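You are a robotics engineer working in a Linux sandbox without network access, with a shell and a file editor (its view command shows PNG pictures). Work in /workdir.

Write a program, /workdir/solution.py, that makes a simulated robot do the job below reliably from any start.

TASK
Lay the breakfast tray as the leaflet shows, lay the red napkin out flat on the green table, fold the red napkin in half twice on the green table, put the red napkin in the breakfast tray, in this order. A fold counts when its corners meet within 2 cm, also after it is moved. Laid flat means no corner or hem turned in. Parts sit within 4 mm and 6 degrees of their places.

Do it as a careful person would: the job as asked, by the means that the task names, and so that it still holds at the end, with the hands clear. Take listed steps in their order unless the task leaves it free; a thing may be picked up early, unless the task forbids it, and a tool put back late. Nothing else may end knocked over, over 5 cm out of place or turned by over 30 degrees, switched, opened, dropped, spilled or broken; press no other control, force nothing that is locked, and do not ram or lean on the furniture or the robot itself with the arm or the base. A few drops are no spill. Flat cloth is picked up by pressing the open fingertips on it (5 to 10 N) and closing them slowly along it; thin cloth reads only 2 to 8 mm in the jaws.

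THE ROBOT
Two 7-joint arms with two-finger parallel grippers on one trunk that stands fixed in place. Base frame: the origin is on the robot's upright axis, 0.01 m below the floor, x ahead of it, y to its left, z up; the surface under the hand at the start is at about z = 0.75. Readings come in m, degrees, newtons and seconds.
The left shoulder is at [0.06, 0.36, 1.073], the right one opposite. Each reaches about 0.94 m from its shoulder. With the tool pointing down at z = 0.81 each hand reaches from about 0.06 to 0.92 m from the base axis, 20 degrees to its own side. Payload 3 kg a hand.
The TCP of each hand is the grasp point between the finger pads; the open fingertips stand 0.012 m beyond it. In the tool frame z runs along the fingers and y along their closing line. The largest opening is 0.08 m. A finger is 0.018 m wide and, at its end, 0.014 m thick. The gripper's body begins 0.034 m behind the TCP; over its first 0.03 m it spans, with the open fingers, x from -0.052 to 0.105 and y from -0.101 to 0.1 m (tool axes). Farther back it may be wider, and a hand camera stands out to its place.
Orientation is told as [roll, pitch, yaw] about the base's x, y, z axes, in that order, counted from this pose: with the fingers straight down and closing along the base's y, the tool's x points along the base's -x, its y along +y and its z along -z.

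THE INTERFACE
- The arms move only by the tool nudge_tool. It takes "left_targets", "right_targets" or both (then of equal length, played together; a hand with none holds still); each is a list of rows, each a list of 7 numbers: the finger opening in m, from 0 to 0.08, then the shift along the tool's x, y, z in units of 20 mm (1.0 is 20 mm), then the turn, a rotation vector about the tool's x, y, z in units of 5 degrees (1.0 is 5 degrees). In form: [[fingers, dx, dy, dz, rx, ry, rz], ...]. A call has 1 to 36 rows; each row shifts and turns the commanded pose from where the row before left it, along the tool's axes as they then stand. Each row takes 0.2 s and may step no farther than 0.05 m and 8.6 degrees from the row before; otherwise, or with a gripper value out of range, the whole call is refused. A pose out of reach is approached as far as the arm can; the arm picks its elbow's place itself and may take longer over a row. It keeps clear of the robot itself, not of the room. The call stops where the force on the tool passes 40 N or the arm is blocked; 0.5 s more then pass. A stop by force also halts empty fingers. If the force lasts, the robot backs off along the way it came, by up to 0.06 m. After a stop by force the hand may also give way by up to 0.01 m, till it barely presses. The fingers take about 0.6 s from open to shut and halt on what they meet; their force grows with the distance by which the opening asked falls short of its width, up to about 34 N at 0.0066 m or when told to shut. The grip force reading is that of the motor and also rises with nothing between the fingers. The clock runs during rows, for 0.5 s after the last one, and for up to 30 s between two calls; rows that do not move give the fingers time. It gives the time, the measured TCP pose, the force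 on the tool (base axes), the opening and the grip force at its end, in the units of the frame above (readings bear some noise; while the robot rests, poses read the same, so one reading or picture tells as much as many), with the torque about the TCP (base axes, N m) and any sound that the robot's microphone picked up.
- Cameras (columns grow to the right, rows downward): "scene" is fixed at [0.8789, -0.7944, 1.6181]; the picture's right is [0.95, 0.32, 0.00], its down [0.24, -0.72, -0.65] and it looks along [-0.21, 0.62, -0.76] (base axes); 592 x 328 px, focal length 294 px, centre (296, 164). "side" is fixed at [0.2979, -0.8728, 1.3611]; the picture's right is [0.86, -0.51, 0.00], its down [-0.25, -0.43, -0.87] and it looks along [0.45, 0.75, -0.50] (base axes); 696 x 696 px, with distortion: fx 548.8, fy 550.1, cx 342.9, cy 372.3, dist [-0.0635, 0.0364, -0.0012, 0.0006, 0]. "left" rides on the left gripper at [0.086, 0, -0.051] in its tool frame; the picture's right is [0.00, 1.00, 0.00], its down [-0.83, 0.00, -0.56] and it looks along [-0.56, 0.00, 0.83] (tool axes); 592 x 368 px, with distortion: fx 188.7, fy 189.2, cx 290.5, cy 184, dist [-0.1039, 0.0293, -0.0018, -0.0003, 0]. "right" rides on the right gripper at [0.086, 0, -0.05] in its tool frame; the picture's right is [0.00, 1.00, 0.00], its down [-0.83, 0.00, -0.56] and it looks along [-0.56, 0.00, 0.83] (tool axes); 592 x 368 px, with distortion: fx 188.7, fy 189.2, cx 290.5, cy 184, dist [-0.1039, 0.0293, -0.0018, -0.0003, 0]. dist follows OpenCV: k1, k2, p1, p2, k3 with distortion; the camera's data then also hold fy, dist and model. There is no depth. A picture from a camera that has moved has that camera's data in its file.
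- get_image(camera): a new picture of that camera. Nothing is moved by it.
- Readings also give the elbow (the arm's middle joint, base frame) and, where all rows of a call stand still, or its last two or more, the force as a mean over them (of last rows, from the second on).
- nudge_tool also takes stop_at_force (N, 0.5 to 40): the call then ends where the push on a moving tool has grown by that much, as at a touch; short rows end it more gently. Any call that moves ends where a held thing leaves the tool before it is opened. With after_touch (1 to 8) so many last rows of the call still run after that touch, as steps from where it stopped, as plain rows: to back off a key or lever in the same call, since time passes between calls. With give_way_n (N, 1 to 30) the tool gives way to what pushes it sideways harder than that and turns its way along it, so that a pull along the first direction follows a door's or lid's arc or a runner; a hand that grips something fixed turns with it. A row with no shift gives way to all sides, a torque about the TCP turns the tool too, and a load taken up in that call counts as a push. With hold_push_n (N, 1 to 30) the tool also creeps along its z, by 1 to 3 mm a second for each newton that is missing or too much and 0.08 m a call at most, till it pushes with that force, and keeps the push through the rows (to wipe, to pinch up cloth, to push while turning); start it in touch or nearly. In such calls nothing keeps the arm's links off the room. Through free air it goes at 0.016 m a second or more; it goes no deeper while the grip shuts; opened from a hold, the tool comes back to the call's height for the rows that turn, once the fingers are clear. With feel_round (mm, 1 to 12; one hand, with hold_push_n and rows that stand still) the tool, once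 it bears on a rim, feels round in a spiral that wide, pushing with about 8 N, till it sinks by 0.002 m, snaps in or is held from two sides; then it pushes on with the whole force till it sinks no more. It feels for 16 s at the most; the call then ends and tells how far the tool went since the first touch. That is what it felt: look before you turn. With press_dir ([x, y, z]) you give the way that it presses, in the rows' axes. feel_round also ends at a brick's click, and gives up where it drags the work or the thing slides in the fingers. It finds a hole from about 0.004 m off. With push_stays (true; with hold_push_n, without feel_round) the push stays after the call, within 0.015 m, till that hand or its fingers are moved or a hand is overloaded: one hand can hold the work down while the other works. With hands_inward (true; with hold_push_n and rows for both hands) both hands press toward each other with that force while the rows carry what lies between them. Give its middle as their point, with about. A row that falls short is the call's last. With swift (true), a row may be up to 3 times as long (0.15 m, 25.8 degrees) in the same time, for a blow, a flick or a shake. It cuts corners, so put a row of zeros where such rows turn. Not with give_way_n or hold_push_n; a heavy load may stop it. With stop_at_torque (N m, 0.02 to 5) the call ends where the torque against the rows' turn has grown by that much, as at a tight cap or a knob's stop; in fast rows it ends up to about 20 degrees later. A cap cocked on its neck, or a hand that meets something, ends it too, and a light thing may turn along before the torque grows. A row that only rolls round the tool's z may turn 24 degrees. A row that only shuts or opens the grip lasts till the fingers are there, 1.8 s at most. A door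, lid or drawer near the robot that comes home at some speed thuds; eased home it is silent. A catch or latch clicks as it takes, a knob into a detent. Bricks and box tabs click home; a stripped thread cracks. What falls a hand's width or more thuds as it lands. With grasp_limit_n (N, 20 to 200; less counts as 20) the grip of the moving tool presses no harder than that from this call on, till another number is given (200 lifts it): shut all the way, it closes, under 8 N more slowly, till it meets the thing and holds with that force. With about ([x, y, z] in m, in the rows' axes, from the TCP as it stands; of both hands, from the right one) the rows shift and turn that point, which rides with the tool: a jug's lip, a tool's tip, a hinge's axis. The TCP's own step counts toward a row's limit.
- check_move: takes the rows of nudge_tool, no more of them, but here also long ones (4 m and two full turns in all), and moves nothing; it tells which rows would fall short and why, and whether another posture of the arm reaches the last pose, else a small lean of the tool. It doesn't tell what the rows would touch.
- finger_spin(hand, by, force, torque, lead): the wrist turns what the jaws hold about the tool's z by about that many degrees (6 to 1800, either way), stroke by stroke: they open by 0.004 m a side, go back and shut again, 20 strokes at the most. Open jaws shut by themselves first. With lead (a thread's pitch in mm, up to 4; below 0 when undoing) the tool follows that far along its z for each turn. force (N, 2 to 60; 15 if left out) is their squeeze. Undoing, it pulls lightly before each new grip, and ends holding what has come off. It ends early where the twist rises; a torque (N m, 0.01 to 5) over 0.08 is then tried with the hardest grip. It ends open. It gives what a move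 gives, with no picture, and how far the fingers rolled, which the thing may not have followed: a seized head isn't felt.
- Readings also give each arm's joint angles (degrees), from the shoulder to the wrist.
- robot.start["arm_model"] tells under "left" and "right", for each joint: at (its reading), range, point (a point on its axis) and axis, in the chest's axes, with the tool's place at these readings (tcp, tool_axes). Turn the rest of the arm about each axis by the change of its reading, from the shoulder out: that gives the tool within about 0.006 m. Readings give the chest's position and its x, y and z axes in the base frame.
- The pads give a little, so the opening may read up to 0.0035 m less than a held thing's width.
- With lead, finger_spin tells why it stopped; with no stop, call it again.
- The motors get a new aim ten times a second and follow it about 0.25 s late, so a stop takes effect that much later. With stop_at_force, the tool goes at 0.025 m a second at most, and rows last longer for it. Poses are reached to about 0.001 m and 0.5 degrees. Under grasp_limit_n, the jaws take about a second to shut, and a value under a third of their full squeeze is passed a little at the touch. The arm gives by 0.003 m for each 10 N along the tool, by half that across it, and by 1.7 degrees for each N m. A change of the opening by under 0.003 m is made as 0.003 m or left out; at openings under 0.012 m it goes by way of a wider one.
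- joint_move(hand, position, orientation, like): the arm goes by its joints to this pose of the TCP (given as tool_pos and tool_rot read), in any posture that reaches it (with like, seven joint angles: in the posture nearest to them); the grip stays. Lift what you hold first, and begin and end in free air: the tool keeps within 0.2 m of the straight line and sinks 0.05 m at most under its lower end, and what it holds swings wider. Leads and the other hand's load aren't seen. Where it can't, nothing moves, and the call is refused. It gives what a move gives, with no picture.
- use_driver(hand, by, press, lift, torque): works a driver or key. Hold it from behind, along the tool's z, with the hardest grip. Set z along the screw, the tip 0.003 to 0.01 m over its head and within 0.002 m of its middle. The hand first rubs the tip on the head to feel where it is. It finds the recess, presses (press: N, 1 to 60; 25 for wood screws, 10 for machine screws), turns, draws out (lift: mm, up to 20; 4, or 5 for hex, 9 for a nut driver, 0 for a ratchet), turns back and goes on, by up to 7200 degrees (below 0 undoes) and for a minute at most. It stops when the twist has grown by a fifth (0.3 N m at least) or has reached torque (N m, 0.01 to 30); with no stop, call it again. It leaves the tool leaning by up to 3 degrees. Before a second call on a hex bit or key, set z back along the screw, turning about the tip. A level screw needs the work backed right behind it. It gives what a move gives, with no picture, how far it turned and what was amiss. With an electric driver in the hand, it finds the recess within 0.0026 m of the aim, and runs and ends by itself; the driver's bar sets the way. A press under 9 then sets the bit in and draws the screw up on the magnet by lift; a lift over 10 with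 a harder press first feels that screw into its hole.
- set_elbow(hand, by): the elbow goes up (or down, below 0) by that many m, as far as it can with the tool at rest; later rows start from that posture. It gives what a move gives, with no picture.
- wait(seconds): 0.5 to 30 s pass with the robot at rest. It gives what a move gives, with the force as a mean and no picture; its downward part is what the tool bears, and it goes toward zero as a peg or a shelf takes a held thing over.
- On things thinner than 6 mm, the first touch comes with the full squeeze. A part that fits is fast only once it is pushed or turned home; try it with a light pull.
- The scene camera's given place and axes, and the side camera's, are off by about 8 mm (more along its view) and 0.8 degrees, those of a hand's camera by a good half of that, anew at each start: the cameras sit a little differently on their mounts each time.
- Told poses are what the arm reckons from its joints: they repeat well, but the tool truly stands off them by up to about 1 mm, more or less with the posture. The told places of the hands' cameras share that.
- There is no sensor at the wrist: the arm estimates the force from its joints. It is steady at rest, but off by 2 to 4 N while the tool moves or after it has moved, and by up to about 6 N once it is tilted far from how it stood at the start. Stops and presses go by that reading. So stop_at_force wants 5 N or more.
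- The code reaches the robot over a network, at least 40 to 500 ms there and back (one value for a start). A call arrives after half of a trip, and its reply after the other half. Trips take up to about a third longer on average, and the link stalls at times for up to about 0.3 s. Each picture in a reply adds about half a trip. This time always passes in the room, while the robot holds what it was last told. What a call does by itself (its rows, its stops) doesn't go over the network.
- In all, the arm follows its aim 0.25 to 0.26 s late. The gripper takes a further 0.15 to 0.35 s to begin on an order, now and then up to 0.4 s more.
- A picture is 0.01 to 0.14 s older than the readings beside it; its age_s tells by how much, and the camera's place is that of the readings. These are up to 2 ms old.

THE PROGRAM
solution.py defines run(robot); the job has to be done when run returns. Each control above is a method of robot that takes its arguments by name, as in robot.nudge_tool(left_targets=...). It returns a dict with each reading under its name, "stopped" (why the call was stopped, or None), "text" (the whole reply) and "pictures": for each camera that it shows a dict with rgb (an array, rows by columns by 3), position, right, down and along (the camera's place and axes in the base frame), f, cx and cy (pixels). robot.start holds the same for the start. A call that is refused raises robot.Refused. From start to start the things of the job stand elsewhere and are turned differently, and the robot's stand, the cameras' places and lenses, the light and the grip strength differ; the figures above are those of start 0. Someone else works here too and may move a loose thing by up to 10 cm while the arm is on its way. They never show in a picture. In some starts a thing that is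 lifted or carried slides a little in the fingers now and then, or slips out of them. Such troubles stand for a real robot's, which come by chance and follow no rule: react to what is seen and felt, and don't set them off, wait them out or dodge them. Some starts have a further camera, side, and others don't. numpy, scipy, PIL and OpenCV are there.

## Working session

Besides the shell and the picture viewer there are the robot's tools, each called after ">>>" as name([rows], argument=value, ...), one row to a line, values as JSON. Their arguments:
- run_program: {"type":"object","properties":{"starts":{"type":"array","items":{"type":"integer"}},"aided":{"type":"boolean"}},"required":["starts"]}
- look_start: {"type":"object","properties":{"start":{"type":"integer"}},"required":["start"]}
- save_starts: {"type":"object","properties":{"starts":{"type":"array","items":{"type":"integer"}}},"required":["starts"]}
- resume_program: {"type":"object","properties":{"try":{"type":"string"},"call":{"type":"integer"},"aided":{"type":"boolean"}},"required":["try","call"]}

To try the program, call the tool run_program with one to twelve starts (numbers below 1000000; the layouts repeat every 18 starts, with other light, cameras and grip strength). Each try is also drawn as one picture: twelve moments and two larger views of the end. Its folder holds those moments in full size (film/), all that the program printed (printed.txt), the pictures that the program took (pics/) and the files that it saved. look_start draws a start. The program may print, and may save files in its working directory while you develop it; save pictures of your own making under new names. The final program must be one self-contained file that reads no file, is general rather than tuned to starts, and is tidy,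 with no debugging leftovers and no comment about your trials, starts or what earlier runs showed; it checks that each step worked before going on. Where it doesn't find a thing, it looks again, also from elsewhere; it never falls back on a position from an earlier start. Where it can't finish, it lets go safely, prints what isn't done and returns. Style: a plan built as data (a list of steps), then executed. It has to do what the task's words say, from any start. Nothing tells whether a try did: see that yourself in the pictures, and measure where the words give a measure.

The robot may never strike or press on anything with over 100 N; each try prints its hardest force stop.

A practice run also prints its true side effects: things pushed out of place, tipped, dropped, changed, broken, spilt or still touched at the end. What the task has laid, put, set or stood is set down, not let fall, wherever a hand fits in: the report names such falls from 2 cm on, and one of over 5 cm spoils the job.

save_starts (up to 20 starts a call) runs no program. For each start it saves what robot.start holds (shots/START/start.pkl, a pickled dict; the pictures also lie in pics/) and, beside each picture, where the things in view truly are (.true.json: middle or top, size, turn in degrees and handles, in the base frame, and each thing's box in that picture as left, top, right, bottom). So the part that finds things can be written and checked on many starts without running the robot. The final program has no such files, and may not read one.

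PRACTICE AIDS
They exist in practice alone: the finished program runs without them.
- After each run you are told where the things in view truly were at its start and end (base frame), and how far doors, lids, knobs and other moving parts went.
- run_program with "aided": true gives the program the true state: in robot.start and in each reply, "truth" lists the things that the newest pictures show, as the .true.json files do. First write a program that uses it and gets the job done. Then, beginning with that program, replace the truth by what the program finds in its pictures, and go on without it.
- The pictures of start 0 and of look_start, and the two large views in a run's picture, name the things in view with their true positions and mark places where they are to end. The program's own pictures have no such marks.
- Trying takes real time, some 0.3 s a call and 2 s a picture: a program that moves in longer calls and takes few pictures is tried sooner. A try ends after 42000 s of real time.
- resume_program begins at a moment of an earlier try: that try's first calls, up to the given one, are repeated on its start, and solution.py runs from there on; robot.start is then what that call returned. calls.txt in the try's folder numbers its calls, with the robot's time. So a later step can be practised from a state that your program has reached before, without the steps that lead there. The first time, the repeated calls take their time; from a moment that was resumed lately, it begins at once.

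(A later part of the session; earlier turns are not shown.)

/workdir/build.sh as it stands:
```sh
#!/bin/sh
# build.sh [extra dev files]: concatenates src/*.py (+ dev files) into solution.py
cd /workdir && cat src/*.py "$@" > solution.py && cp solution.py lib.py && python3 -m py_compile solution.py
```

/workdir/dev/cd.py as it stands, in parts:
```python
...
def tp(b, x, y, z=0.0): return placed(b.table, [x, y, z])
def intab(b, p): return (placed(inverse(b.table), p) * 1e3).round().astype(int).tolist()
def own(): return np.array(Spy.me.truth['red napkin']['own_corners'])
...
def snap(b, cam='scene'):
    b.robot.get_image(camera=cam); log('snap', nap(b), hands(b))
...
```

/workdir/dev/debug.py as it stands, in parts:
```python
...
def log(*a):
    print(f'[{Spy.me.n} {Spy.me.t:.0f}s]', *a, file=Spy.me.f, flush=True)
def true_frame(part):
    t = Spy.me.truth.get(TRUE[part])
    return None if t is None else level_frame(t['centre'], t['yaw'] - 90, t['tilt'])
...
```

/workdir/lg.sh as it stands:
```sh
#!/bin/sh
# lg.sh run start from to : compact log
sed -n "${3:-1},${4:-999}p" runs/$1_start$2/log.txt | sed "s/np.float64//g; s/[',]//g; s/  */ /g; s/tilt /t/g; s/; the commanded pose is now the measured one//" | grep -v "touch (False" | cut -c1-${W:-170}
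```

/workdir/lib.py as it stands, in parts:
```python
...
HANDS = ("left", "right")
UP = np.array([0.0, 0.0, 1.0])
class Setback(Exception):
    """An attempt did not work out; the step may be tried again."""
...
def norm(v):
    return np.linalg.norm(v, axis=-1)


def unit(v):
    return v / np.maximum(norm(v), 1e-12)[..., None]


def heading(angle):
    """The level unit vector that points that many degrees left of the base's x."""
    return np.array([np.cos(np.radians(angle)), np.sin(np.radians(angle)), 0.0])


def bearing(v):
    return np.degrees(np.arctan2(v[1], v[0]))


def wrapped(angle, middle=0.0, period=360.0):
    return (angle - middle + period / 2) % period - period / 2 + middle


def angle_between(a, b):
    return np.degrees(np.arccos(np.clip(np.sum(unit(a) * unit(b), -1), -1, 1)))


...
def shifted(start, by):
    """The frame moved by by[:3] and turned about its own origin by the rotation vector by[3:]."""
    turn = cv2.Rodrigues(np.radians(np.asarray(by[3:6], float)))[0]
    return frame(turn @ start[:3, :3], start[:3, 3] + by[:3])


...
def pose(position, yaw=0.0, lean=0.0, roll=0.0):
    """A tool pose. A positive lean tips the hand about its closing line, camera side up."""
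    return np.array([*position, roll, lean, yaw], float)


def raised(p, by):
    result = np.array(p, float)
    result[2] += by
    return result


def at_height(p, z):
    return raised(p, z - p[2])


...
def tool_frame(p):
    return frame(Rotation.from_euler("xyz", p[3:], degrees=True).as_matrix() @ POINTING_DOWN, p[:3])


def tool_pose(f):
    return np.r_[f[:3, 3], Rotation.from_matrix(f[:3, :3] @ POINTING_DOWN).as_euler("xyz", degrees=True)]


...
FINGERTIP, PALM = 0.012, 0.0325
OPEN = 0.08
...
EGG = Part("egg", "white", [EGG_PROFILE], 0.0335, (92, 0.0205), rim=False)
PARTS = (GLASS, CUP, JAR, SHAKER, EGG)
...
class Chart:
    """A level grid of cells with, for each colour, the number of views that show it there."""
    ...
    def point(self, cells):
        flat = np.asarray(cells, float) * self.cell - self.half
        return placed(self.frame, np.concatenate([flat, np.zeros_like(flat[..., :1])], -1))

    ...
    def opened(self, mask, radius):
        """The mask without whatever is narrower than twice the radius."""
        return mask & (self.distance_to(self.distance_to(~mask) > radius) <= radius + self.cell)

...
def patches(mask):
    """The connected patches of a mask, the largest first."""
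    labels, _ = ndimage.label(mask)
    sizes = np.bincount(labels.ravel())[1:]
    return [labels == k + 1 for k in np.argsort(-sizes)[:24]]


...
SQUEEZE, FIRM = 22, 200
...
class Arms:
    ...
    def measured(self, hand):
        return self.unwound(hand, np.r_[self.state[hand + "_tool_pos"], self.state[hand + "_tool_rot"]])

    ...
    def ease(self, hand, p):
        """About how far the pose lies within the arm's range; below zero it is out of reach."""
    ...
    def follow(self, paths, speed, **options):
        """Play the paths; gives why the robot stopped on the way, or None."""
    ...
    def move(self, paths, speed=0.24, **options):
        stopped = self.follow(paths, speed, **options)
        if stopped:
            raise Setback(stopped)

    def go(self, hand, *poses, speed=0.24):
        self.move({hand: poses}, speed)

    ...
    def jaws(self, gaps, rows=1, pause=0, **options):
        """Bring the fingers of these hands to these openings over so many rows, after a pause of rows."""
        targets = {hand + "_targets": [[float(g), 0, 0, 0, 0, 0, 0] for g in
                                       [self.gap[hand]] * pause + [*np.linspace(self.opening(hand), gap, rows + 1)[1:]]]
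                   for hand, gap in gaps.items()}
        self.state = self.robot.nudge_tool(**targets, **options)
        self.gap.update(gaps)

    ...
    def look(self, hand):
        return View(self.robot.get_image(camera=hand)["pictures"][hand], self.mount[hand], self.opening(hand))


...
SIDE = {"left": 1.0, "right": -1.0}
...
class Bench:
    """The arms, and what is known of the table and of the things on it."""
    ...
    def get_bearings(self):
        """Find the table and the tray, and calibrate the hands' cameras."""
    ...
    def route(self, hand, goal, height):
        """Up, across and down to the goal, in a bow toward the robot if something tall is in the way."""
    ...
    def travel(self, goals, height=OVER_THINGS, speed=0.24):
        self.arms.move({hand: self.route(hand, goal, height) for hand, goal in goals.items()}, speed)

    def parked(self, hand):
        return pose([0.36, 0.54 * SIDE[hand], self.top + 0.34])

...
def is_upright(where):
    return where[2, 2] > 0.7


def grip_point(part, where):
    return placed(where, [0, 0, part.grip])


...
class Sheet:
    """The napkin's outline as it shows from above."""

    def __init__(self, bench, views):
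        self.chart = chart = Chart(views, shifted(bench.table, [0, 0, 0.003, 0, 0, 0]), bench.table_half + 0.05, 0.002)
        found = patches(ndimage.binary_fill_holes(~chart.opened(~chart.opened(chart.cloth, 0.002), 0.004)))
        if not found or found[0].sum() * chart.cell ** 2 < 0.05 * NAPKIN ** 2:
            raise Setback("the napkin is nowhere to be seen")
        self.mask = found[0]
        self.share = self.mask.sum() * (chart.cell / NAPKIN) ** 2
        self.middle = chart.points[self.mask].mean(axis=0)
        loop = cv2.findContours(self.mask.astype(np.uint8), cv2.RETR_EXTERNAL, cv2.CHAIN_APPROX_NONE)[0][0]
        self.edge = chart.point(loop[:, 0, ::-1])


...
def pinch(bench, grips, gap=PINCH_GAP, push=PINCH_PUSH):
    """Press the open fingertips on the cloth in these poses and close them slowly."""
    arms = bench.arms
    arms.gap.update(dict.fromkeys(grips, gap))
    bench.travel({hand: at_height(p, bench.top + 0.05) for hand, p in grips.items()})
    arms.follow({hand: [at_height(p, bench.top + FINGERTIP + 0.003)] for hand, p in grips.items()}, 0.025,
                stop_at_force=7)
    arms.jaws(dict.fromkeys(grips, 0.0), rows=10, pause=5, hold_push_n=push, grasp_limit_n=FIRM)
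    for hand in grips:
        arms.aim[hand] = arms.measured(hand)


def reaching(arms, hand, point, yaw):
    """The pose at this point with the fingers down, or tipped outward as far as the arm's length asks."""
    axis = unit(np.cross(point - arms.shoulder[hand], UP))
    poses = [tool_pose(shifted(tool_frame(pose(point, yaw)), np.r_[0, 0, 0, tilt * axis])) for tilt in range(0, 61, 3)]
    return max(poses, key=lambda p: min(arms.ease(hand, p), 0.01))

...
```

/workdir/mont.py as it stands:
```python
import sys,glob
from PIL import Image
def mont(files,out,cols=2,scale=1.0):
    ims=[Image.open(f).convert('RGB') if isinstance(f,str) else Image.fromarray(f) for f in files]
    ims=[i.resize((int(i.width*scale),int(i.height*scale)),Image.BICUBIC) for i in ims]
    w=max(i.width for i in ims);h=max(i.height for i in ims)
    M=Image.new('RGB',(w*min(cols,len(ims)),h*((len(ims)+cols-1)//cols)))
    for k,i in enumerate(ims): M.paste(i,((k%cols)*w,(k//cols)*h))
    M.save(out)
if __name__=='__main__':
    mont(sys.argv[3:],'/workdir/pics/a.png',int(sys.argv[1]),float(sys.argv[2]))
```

View /workdir/pics/a.png

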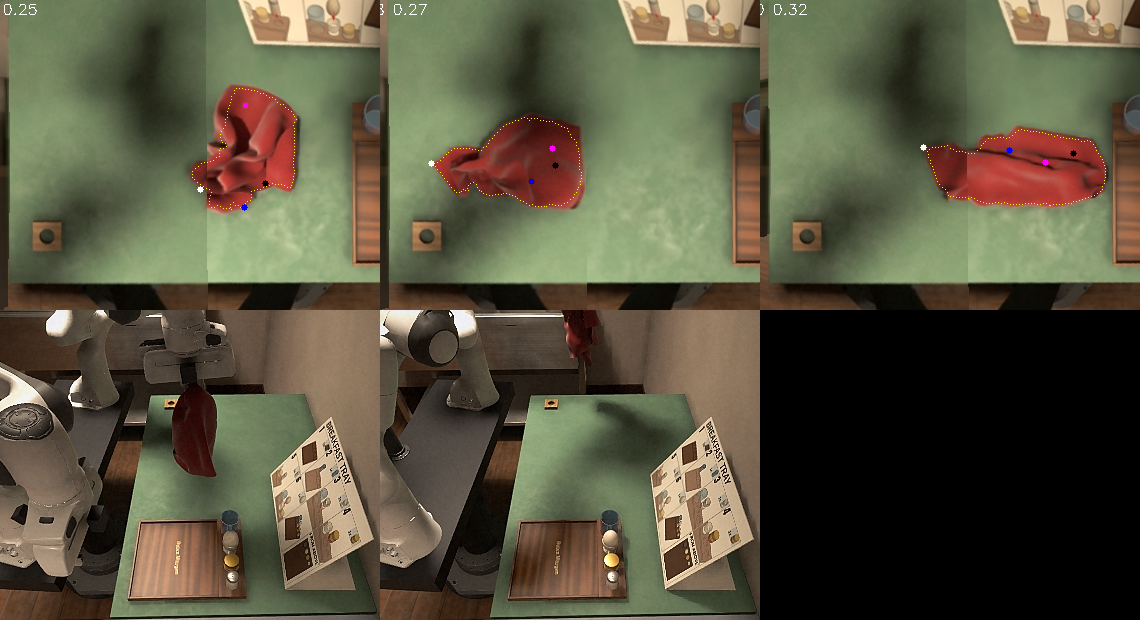

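```bash
cd /workdir && cat > src/80_cloth.py <<'EOF'


# ---------------------------------------------------------------- seeing and holding the napkin

NAPKIN = 0.36
PINCH_GAP, PINCH_PUSH = 0.03, 7
EDGE_STEP = 0.002

# A corner's sides are the directions in which the outline leaves it: onward and backward.
Corner = namedtuple("Corner", "point sides angle bluntness")


def line_through(points):
    middle = points.mean(axis=0)
    direction = np.linalg.svd(points - middle, full_matrices=False)[2][0]
    return middle, direction * np.sign(direction @ (points[-1] - points[0]))


class Sheet:
    """The napkin's outline as it shows from above."""

    def __init__(self, bench, views):
        self.chart = chart = Chart(views, shifted(bench.table, [0, 0, 0.003, 0, 0, 0]), bench.table_half + 0.05, 0.002)
        found = patches(ndimage.binary_fill_holes(~chart.opened(~chart.opened(chart.cloth, 0.002), 0.004)))
        if not found or found[0].sum() * chart.cell ** 2 < 0.05 * NAPKIN ** 2:
            raise Setback("the napkin is nowhere to be seen")
        self.mask = found[0]
        self.share = self.mask.sum() * (chart.cell / NAPKIN) ** 2
        self.middle = chart.points[self.mask].mean(axis=0)
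        cells = cv2.findContours(self.mask.astype(np.uint8), cv2.RETR_EXTERNAL, cv2.CHAIN_APPROX_NONE)[0][0]
        loop = ndimage.gaussian_filter1d(chart.point(cells[:, 0, ::-1]), 1, axis=0, mode="wrap")
        run = np.r_[0, np.cumsum(norm(np.diff(loop, axis=0)))]
        self.edge = np.array([np.interp(np.arange(0, run[-1], EDGE_STEP), run, c) for c in loop.T]).T
        angles = angle_between(*(np.roll(self.edge, k, axis=0) - self.edge for k in (14, -14)))
        peaks = (angles == ndimage.minimum_filter1d(angles, 21, mode="wrap")) & (angles < 140)
        corners = [self.corner_at(k) for k in np.flatnonzero(peaks)]
        self.corners = [c for c in corners if np.cross(*c.sides)[2] > 0]

    def corner_at(self, k):
        lines = [line_through(self.edge[(k + way * np.arange(4, 24)) % len(self.edge)]) for way in (1, -1)]
        (a, onward), (b, backward) = lines
        meeting = a + onward * np.linalg.lstsq(np.c_[onward, -backward], b - a, rcond=None)[0][0]
        bluntness = norm(meeting - self.edge[k])
        return Corner(meeting if bluntness < 0.007 else self.edge[k], np.array([onward, backward]),
                      angle_between(onward, backward), bluntness)

    def ends(self):
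        """The two points of the outline that lie farthest apart."""
        apart = norm(self.edge[:, None] - self.edge)
        return self.edge[list(np.unravel_index(apart.argmax(), apart.shape))]

    def inward(self, point):
        near = self.mask & (norm(self.chart.points - point) < 0.04)
        return unit(self.chart.points[near].mean(axis=0) - point)


def look_at_napkin(bench, middle):
    yaw = bearing(bench.table[:, 0])
    bench.travel({hand: reaching(bench.arms, hand, at_height(middle, bench.top + 0.36)
                                 + 0.19 * SIDE[hand] * bench.table[:3, 1], yaw - 90 * SIDE[hand]) for hand in HANDS})
    return Sheet(bench, [bench.arms.look(hand) for hand in HANDS])


def pinch(bench, grips, gap=PINCH_GAP, push=PINCH_PUSH):
    """Press the open fingertips on the cloth in these poses and close them slowly."""
    arms = bench.arms
    arms.gap.update(dict.fromkeys(grips, gap))
    bench.travel({hand: at_height(grips[hand], bench.top + 0.04) if hand in grips else bench.parked(hand)
                  for hand in HANDS})
    arms.follow({hand: [at_height(p, bench.top + FINGERTIP + 0.004)] for hand, p in grips.items()}, 0.025,
                stop_at_force=7)
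    arms.jaws(dict.fromkeys(grips, 0.0), rows=10, pause=5, hold_push_n=push, grasp_limit_n=FIRM)
    for hand in grips:
        arms.aim[hand] = arms.measured(hand)


def release(bench, hands):
    arms = bench.arms
    arms.jaws(dict.fromkeys(hands, 0.04), rows=4)
    arms.move({hand: [raised(arms.aim[hand], 0.07)] for hand in hands}, 0.1)
    arms.gap.update(dict.fromkeys(hands, OPEN))


def reaching(arms, hand, point, yaw):
    """The pose at this point with the fingers down, or tipped outward as far as the arm's length asks."""
    axis = unit(np.cross(point - arms.shoulder[hand], UP))
    poses = [tool_pose(shifted(tool_frame(pose(point, yaw)), np.r_[0, 0, 0, tilt * axis])) for tilt in range(0, 61, 3)]
    return max(poses, key=lambda p: min(arms.ease(hand, p), 0.01))


def lead(bench, ways, yaws, speed=0.2):
    """Lead the hands through these points."""
    bench.arms.move({hand: [reaching(bench.arms, hand, point, yaws[hand]) for point in way]
                     for hand, way in ways.items()}, speed)


def shake(bench, hands, stroke, times=3):
    arms = bench.arms
    arms.move({hand: [arms.aim[hand] + np.r_[stroke, 0, 0, 0], arms.aim[hand]] * times for hand in hands},
              0.74, swift=True)
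EOF
cat >> dev/cd.py <<'EOF'
def clear_parts(b):
    a = b.arms; spots = [tp(b, x, .465) for x in (-.17, -.1, -.03, .04, .11)]
    order = sorted(PARTS, key=lambda p: -p.height if p is not EGG else 0)
    for part, spot in zip(order, spots):
        t = true_frame(part); g = grip_point(part, t); a.gap['left'] = OPEN
        yaw = wrapped(bearing(t[:, 2]), -40, 180) if not is_upright(t) else -20
        a.go('left', *b.route('left', pose(g, yaw), .13)); a.jaws({'left': 0.0})
        a.go('left', *b.route('left', pose(at_height(spot, g[2] + .001 + .02 * (part is EGG)), bearing(b.table[:, 0])), .16)); a.jaws({'left': OPEN})
def one_hand(b, s, c, M, hand='left'):
    a = b.arms; Y = bearing(b.table[:, 0]); i = s.inward(c); sg = SIDE[hand]; ey = b.table[:3, 1] * sg
    pinch(b, {hand: pose(c + .022 * i, wrapped(bearing(i), -50 * sg, 180))})
    y = {hand: Y - 90 * sg}
    lead(b, {hand: [at_height(c, b.top + .15), M + UP * .53]}, y)
    shake(b, [hand], -.1 * UP); shake(b, [hand], .09 * ey); snap(b)
    lead(b, {hand: np.linspace(M + .25 * ey + UP * .5, M - .23 * ey + UP * .02, 5)}, y, .17)
    release(b, [hand]); return M - .23 * ey
def two_hands(b, grips, M, x0, x1, height):
    a = b.arms; ex, ey = b.table[:3, 0], b.table[:3, 1]
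    pinch(b, grips)
    span = grips['left'][:3] - grips['right'][:3]; mid = (grips['left'][:3] + grips['right'][:3]) / 2; turn = wrapped(bearing(ey) - bearing(span)); w = norm(span)
    yaws = {h: grips[h][5] + turn for h in HANDS}
    a.move({h: [raised(a.aim[h], .1)] for h in HANDS}, .15)
    lead(b, {h: [M + UP * height + SIDE[h] * ey * w / 2] for h in HANDS}, yaws)
    r = a.follow({h: [reaching(a, h, M + UP * height + SIDE[h] * ey * min(w / 2 + .04, .25), yaws[h])] for h in HANDS}, .008, stop_at_force=5)
    w2 = norm(a.measured('left')[:3] - a.measured('right')[:3]); log('stretch', w, w2, r); w2 -= .008
    snap(b)
    lead(b, {h: np.linspace(M + x0 * ex + UP * height, M + x1 * ex + UP * .02, 5) + SIDE[h] * ey * w2 / 2 for h in HANDS}, yaws, .15)
    release(b, HANDS)
EOF
cat > dev/x.py <<'EOF'
@spied
def run(robot):
    b = Bench(robot); b.get_bearings(); clear_parts(b)
    a = b.arms; Y = bearing(b.table[:, 0]); M = tp(b, -.14, .085); ex, ey = b.table[:3, 0], b.table[:3, 1]
    last = None
    for k in range(6):
        s = look_at_napkin(b, M); e = s.ends(); D = norm(e[0] - e[1])
        log('D', round(D, 3), [(intab(b, c.point)[:2], round(c.angle), round(c.bluntness * 1e3)) for c in s.corners])
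        if s.share > .96: break
        true = [c for c in s.corners if norm((own() - c.point)[:, :2]).min() < .02]
        pairs = [sorted((c, d), key=lambda c: -c.point @ ey) for c, d in combinations(true, 2) if .27 < norm(c.point - d.point) < .38 and (norm(own() - c.point).argmin() - norm(own() - d.point).argmin()) % 2]
        try:
            if pairs and s.share > .45:
                c, d = max(pairs, key=lambda p: (p[0].point - p[1].point) @ ey); n = bearing(c.point - d.point) - 90
                two_hands(b, {h: pose(q.point + .025 * s.inward(q.point), n) for h, q in zip(HANDS, (c, d))}, M, .2, -.17, .37)
            elif D > .44:
                e = sorted(e, key=lambda p: -p @ ey); n = bearing(e[0] - e[1]) - 90
                two_hands(b, {h: pose(q + .035 * s.inward(q) + .015 * heading(n), n) for h, q in zip(HANDS, e)}, M, -.22, .11, .3)
            else:
                c = min(s.corners, key=lambda c: c.angle).point if last is None else s.edge[norm(s.edge - last).argmax()]
                last = one_hand(b, s, c, M)
        except Setback as e:
            log('FAIL', e); release(b, HANDS)
    else: look_at_napkin(b, M)
EOF
./build.sh dev/debug.py dev/cd.py dev/x.py
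```

```text
(no output)
```

>>> run_program(starts=[3,8,9,12], aided=true)

```text
start 3: the program ran to its end; ended at 313 s after 115 calls; force stops 0; side effects: rs egg on the floor; picture: runs/014_start3/film.png
truly, at the start (base frame, m): blue juice glass middle [0.718, 0.259, 0.786], turned -34.0 degrees; white egg cup middle [0.408, 0.208, 0.771], turned -177.0 degrees; small honey jar middle [0.521, 0.165, 0.768], turned 128.0 degrees; salt shaker middle [0.303, 0.174, 0.777], turned 156.0 degrees; white egg middle [0.591, 0.225, 0.765], turned -167.0 degrees; red napkin middle [0.551, -0.111, 0.767], its own corners [[0.526, 0.005, 0.765], [0.463, -0.12, 0.748], [0.529, -0.16, 0.769], [0.643, -0.103, 0.745]], 26% lying open; green table top [0.6, -0.063, 0.745], turned -87.0 degrees; breakfast tray top [0.432, -0.397, 0.751], turned -87.0 degrees; breakfast tray leaflet middle [0.792, -0.306, 0.877], turned -89.0 degrees; breakfast tray middle [0.466, -0.395, 0.754], turned -87.0 degrees
truly, at the end (base frame, m): blue juice glass middle [0.411, 0.392, 0.786], turned -12.0 degrees; white egg cup middle [0.552, 0.397, 0.771], turned -155.0 degrees; small honey jar middle [0.621, 0.4, 0.768], turned 154.0 degrees; salt shaker middle [0.481, 0.394, 0.777], turned 178.0 degrees; white egg middle [0.87, 0.758, 0.025], turned -113.0 degrees; red napkin middle [0.48, -0.074, 0.755], its own corners [[0.446, 0.089, 0.745], [0.354, -0.012, 0.745], [0.448, -0.158, 0.752], [0.451, -0.015, 0.781]], 36% lying open; green table top [0.6, -0.063, 0.745], turned -87.0 degrees; breakfast tray top [0.432, -0.397, 0.751], turned -87.0 degrees; egg rest middle [0.331, 0.334, 0.752], turned -87.0 degrees; breakfast tray middle [0.466, -0.395,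 0.754], turned -87.0 degrees; breakfast tray leaflet middle [0.792, -0.306, 0.877], turned -89.0 degrees

start 8: the program ran to its end; ended at 301 s after 115 calls; force stops 0; side effects: none; picture: runs/014_start8/film.png
truly, at the start (base frame, m): blue juice glass middle [0.684, 0.289, 0.785], turned -95.0 degrees; white egg cup middle [0.555, 0.289, 0.77], turned -84.0 degrees; small honey jar middle [0.484, 0.188, 0.767], turned -155.0 degrees; salt shaker middle [0.777, 0.237, 0.776], turned 175.0 degrees; white egg middle [0.412, 0.022, 0.764], turned 4.0 degrees; red napkin middle [0.546, -0.047, 0.766], its own corners [[0.501, 0.039, 0.745], [0.456, -0.044, 0.751], [0.526, -0.077, 0.787], [0.648, -0.014, 0.745]], 27% lying open; green table top [0.648, -0.122, 0.744], turned -95.0 degrees; breakfast tray top [0.435, -0.429, 0.75], turned -95.0 degrees; breakfast tray middle [0.469, -0.432, 0.753], turned -95.0 degrees; egg rest middle [0.435, 0.309, 0.751], turned -95.0 degrees; breakfast tray leaflet middle [0.852, -0.369, 0.877], turned -97.0 degrees
truly, at the end (base frame, m): blue juice glass middle [0.523, 0.355, 0.785], turned -80.0 degrees; white egg cup middle [0.662, 0.343, 0.77], turned -69.0 degrees; small honey jar middle [0.733, 0.336, 0.767], turned -141.0 degrees; salt shaker middle [0.598, 0.352, 0.776], turned -171.0 degrees; white egg middle [0.797, 0.331, 0.764], turned 84.0 degrees; red napkin middle [0.552, -0.021, 0.752], its own corners [[0.599, 0.226, 0.747], [0.599, 0.038, 0.755], [0.54, -0.281, 0.745], [0.56, 0.008, 0.747]], 41% lying open; green table top [0.648, -0.122, 0.744], turned -95.0 degrees; breakfast tray top [0.435, -0.429, 0.75], turned -95.0 degrees; egg rest middle [0.435, 0.309, 0.751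], turned -95.0 degrees; breakfast tray middle [0.469, -0.432, 0.753], turned -95.0 degrees

start 9: the program ran to its end; ended at 25 s after 21 calls; force stops 0; side effects: none; picture: runs/014_start9/film.png
truly, at the start (base frame, m): blue juice glass middle [0.584, 0.149, 0.774], turned -14.0 degrees; white egg cup middle [0.763, 0.372, 0.759], turned -86.0 degrees; small honey jar middle [0.684, 0.113, 0.756], turned 65.0 degrees; salt shaker middle [0.529, 0.282, 0.765], turned 170.0 degrees; white egg middle [0.365, 0.164, 0.753], turned 11.0 degrees; red napkin middle [0.54, -0.046, 0.753], its own corners [[0.482, 0.032, 0.733], [0.451, -0.057, 0.736], [0.503, -0.097, 0.742], [0.655, -0.046, 0.733]], 28% lying open; green table top [0.649, -0.058, 0.733], turned -86.0 degrees; breakfast tray top [0.489, -0.396, 0.739], turned -86.0 degrees; breakfast tray middle [0.523, -0.394, 0.742], turned -86.0 degrees; breakfast tray leaflet middle [0.883, -0.261, 0.866], turned -88.0 degrees; egg rest middle [0.369, 0.332, 0.74], turned -86.0 degrees
truly, at the end (base frame, m): blue juice glass middle [0.446, 0.39, 0.774], turned 10.0 degrees; white egg cup middle [0.763, 0.372, 0.759], turned -86.0 degrees; small honey jar middle [0.684, 0.113, 0.756], turned 65.0 degrees; salt shaker middle [0.542, 0.329, 0.749], turned 163.0 degrees; white egg middle [0.365, 0.164, 0.753], turned 11.0 degrees; red napkin middle [0.54, -0.046, 0.753], its own corners [[0.482, 0.032, 0.733], [0.451, -0.057, 0.736], [0.503, -0.097, 0.742], [0.655, -0.046, 0.733]], 28% lying open; green table top [0.649, -0.058, 0.733], turned -86.0 degrees; breakfast tray top [0.489, -0.396, 0.739], turned -86.0 degrees; breakfast tray middle [0.523, -0.394, 0.742], turned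 -86.0 degrees; egg rest middle [0.369, 0.332, 0.74], turned -86.0 degrees; breakfast tray leaflet middle [0.883, -0.261, 0.866], turned -88.0 degrees
^^^^^^^^^^^^^^^^^^^^^^^^^^^^^^^^^^^^^^^^^^^^^^^^^^^^^^^^^^^^^^^^^^^^^^^^^^^^^^^^^^^^^^^^^^^^^^^^^^^
  File "solution.py", line 701, in go
    self.move({hand: poses}, speed)
    ~~~~~~~~~^^^^^^^^^^^^^^^^^^^^^^
  File "solution.py", line 698, in move
    raise Setback(stopped)
<run_path>.Setback: stopped in row 4 (left hand): the held thing left the tool; the commanded pose is now the measured one

start 12: the program ran to its end; ended at 292 s after 115 calls; force stops 0; side effects: none; picture: runs/014_start12/film.png
truly, at the start (base frame, m): blue juice glass middle [0.415, 0.173, 0.777], turned 135.0 degrees; white egg cup middle [0.519, 0.329, 0.762], turned 177.0 degrees; small honey jar middle [0.582, 0.159, 0.759], turned 178.0 degrees; salt shaker middle [0.357, 0.264, 0.768], turned 96.0 degrees; white egg middle [0.713, 0.264, 0.756], turned -61.0 degrees; red napkin middle [0.472, 0.002, 0.757], its own corners [[0.479, 0.105, 0.747], [0.388, 0.028, 0.74], [0.431, -0.035, 0.774], [0.567, 0.044, 0.742]], 24% lying open; green table top [0.615, -0.044, 0.736], turned -86.0 degrees; breakfast tray top [0.452, -0.38, 0.742], turned -86.0 degrees; breakfast tray middle [0.486, -0.378, 0.745], turned -86.0 degrees; breakfast tray leaflet middle [0.82, -0.263, 0.869], turned -85.0 degrees; egg rest middle [0.338, 0.349, 0.743], turned -86.0 degrees
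truly, at the end (base frame, m): blue juice glass middle [0.417, 0.407, 0.777], turned 158.0 degrees; white egg cup middle [0.557, 0.416, 0.762], turned -160.0 degrees; small honey jar middle [0.628, 0.419, 0.759], turned -159.0 degrees; salt shaker middle [0.488, 0.411, 0.768], turned 119.0 degrees; white egg middle [0.703, 0.424, 0.756], turned -87.0 degrees; red napkin middle [0.454, -0.053, 0.746], its own corners [[0.464, 0.004, 0.743], [0.552, -0.21, 0.737], [0.618, -0.014, 0.737], [0.396, 0.065, 0.737]], 39% lying open; green table top [0.615, -0.044, 0.736], turned -86.0 degrees; breakfast tray top [0.452, -0.38, 0.742], turned -86.0 degrees; egg rest middle [0.338, 0.349, 0.743], turned -86.0 degrees; breakfast tray middle [0.486, -0.378, 0.745], turned -86.0 degrees; breakfast tray leaflet middle [0.82, -0.263, 0.869], turned -85.0 degrees
```

```bash
cd /workdir; for s in 3 8 9 12; do echo == $s; W=150 ./lg.sh 014 $s | grep -E "stretch|FAIL|END|Error|!"; done; cat > tops.py <<'EOF'
import sys,glob,os
from PIL import Image
from mont import mont
import numpy as np
# tops.py PATTERN cols scale [from [to]] : one row (or more) per run
d=sys.argv[1]; cols=int(sys.argv[2]); sc=float(sys.argv[3]); sl=slice(*[int(a) for a in sys.argv[4:]],*([None] if len(sys.argv)<6 else []))
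ims=[]
for dd in sorted(glob.glob(f'runs/{d}'),key=lambda x:int(x.split('start')[1])):
    row=[np.array(Image.open(f))[15:,40:400] for f in sorted(glob.glob(dd+'/top_*.png'))[sl]]
    ims+=row+[np.zeros((295,360,3),np.uint8)]*(-len(row)%cols)
mont(ims,'pics/a.png',cols,sc)
EOF
python3 tops.py '014_*' 7 0.75
```

```text
== 3
[35 72s] ! nudge_tool [heard: thud]
[115 312s] END real 754
== 8
[40 75s] ! nudge_tool [stopped in row 13 (left hand): the held thing left the tool]
[69 169s] stretch 0.41350529897765365 0.49059594372558774 None
[82 206s] stretch 0.4177993615386606 0.4948142681855486 None
[95 245s] stretch 0.42209118531677536 0.5014381816335888 None
[108 286s] stretch 0.4226189376374657 0.5001298431407588 None
[115 300s] END real 531
== 9
[21 25s] ! nudge_tool [stopped in row 4 (left hand): the held thing left the tool]
[21 25s] END real 27
== 12
[115 292s] END real 546
```

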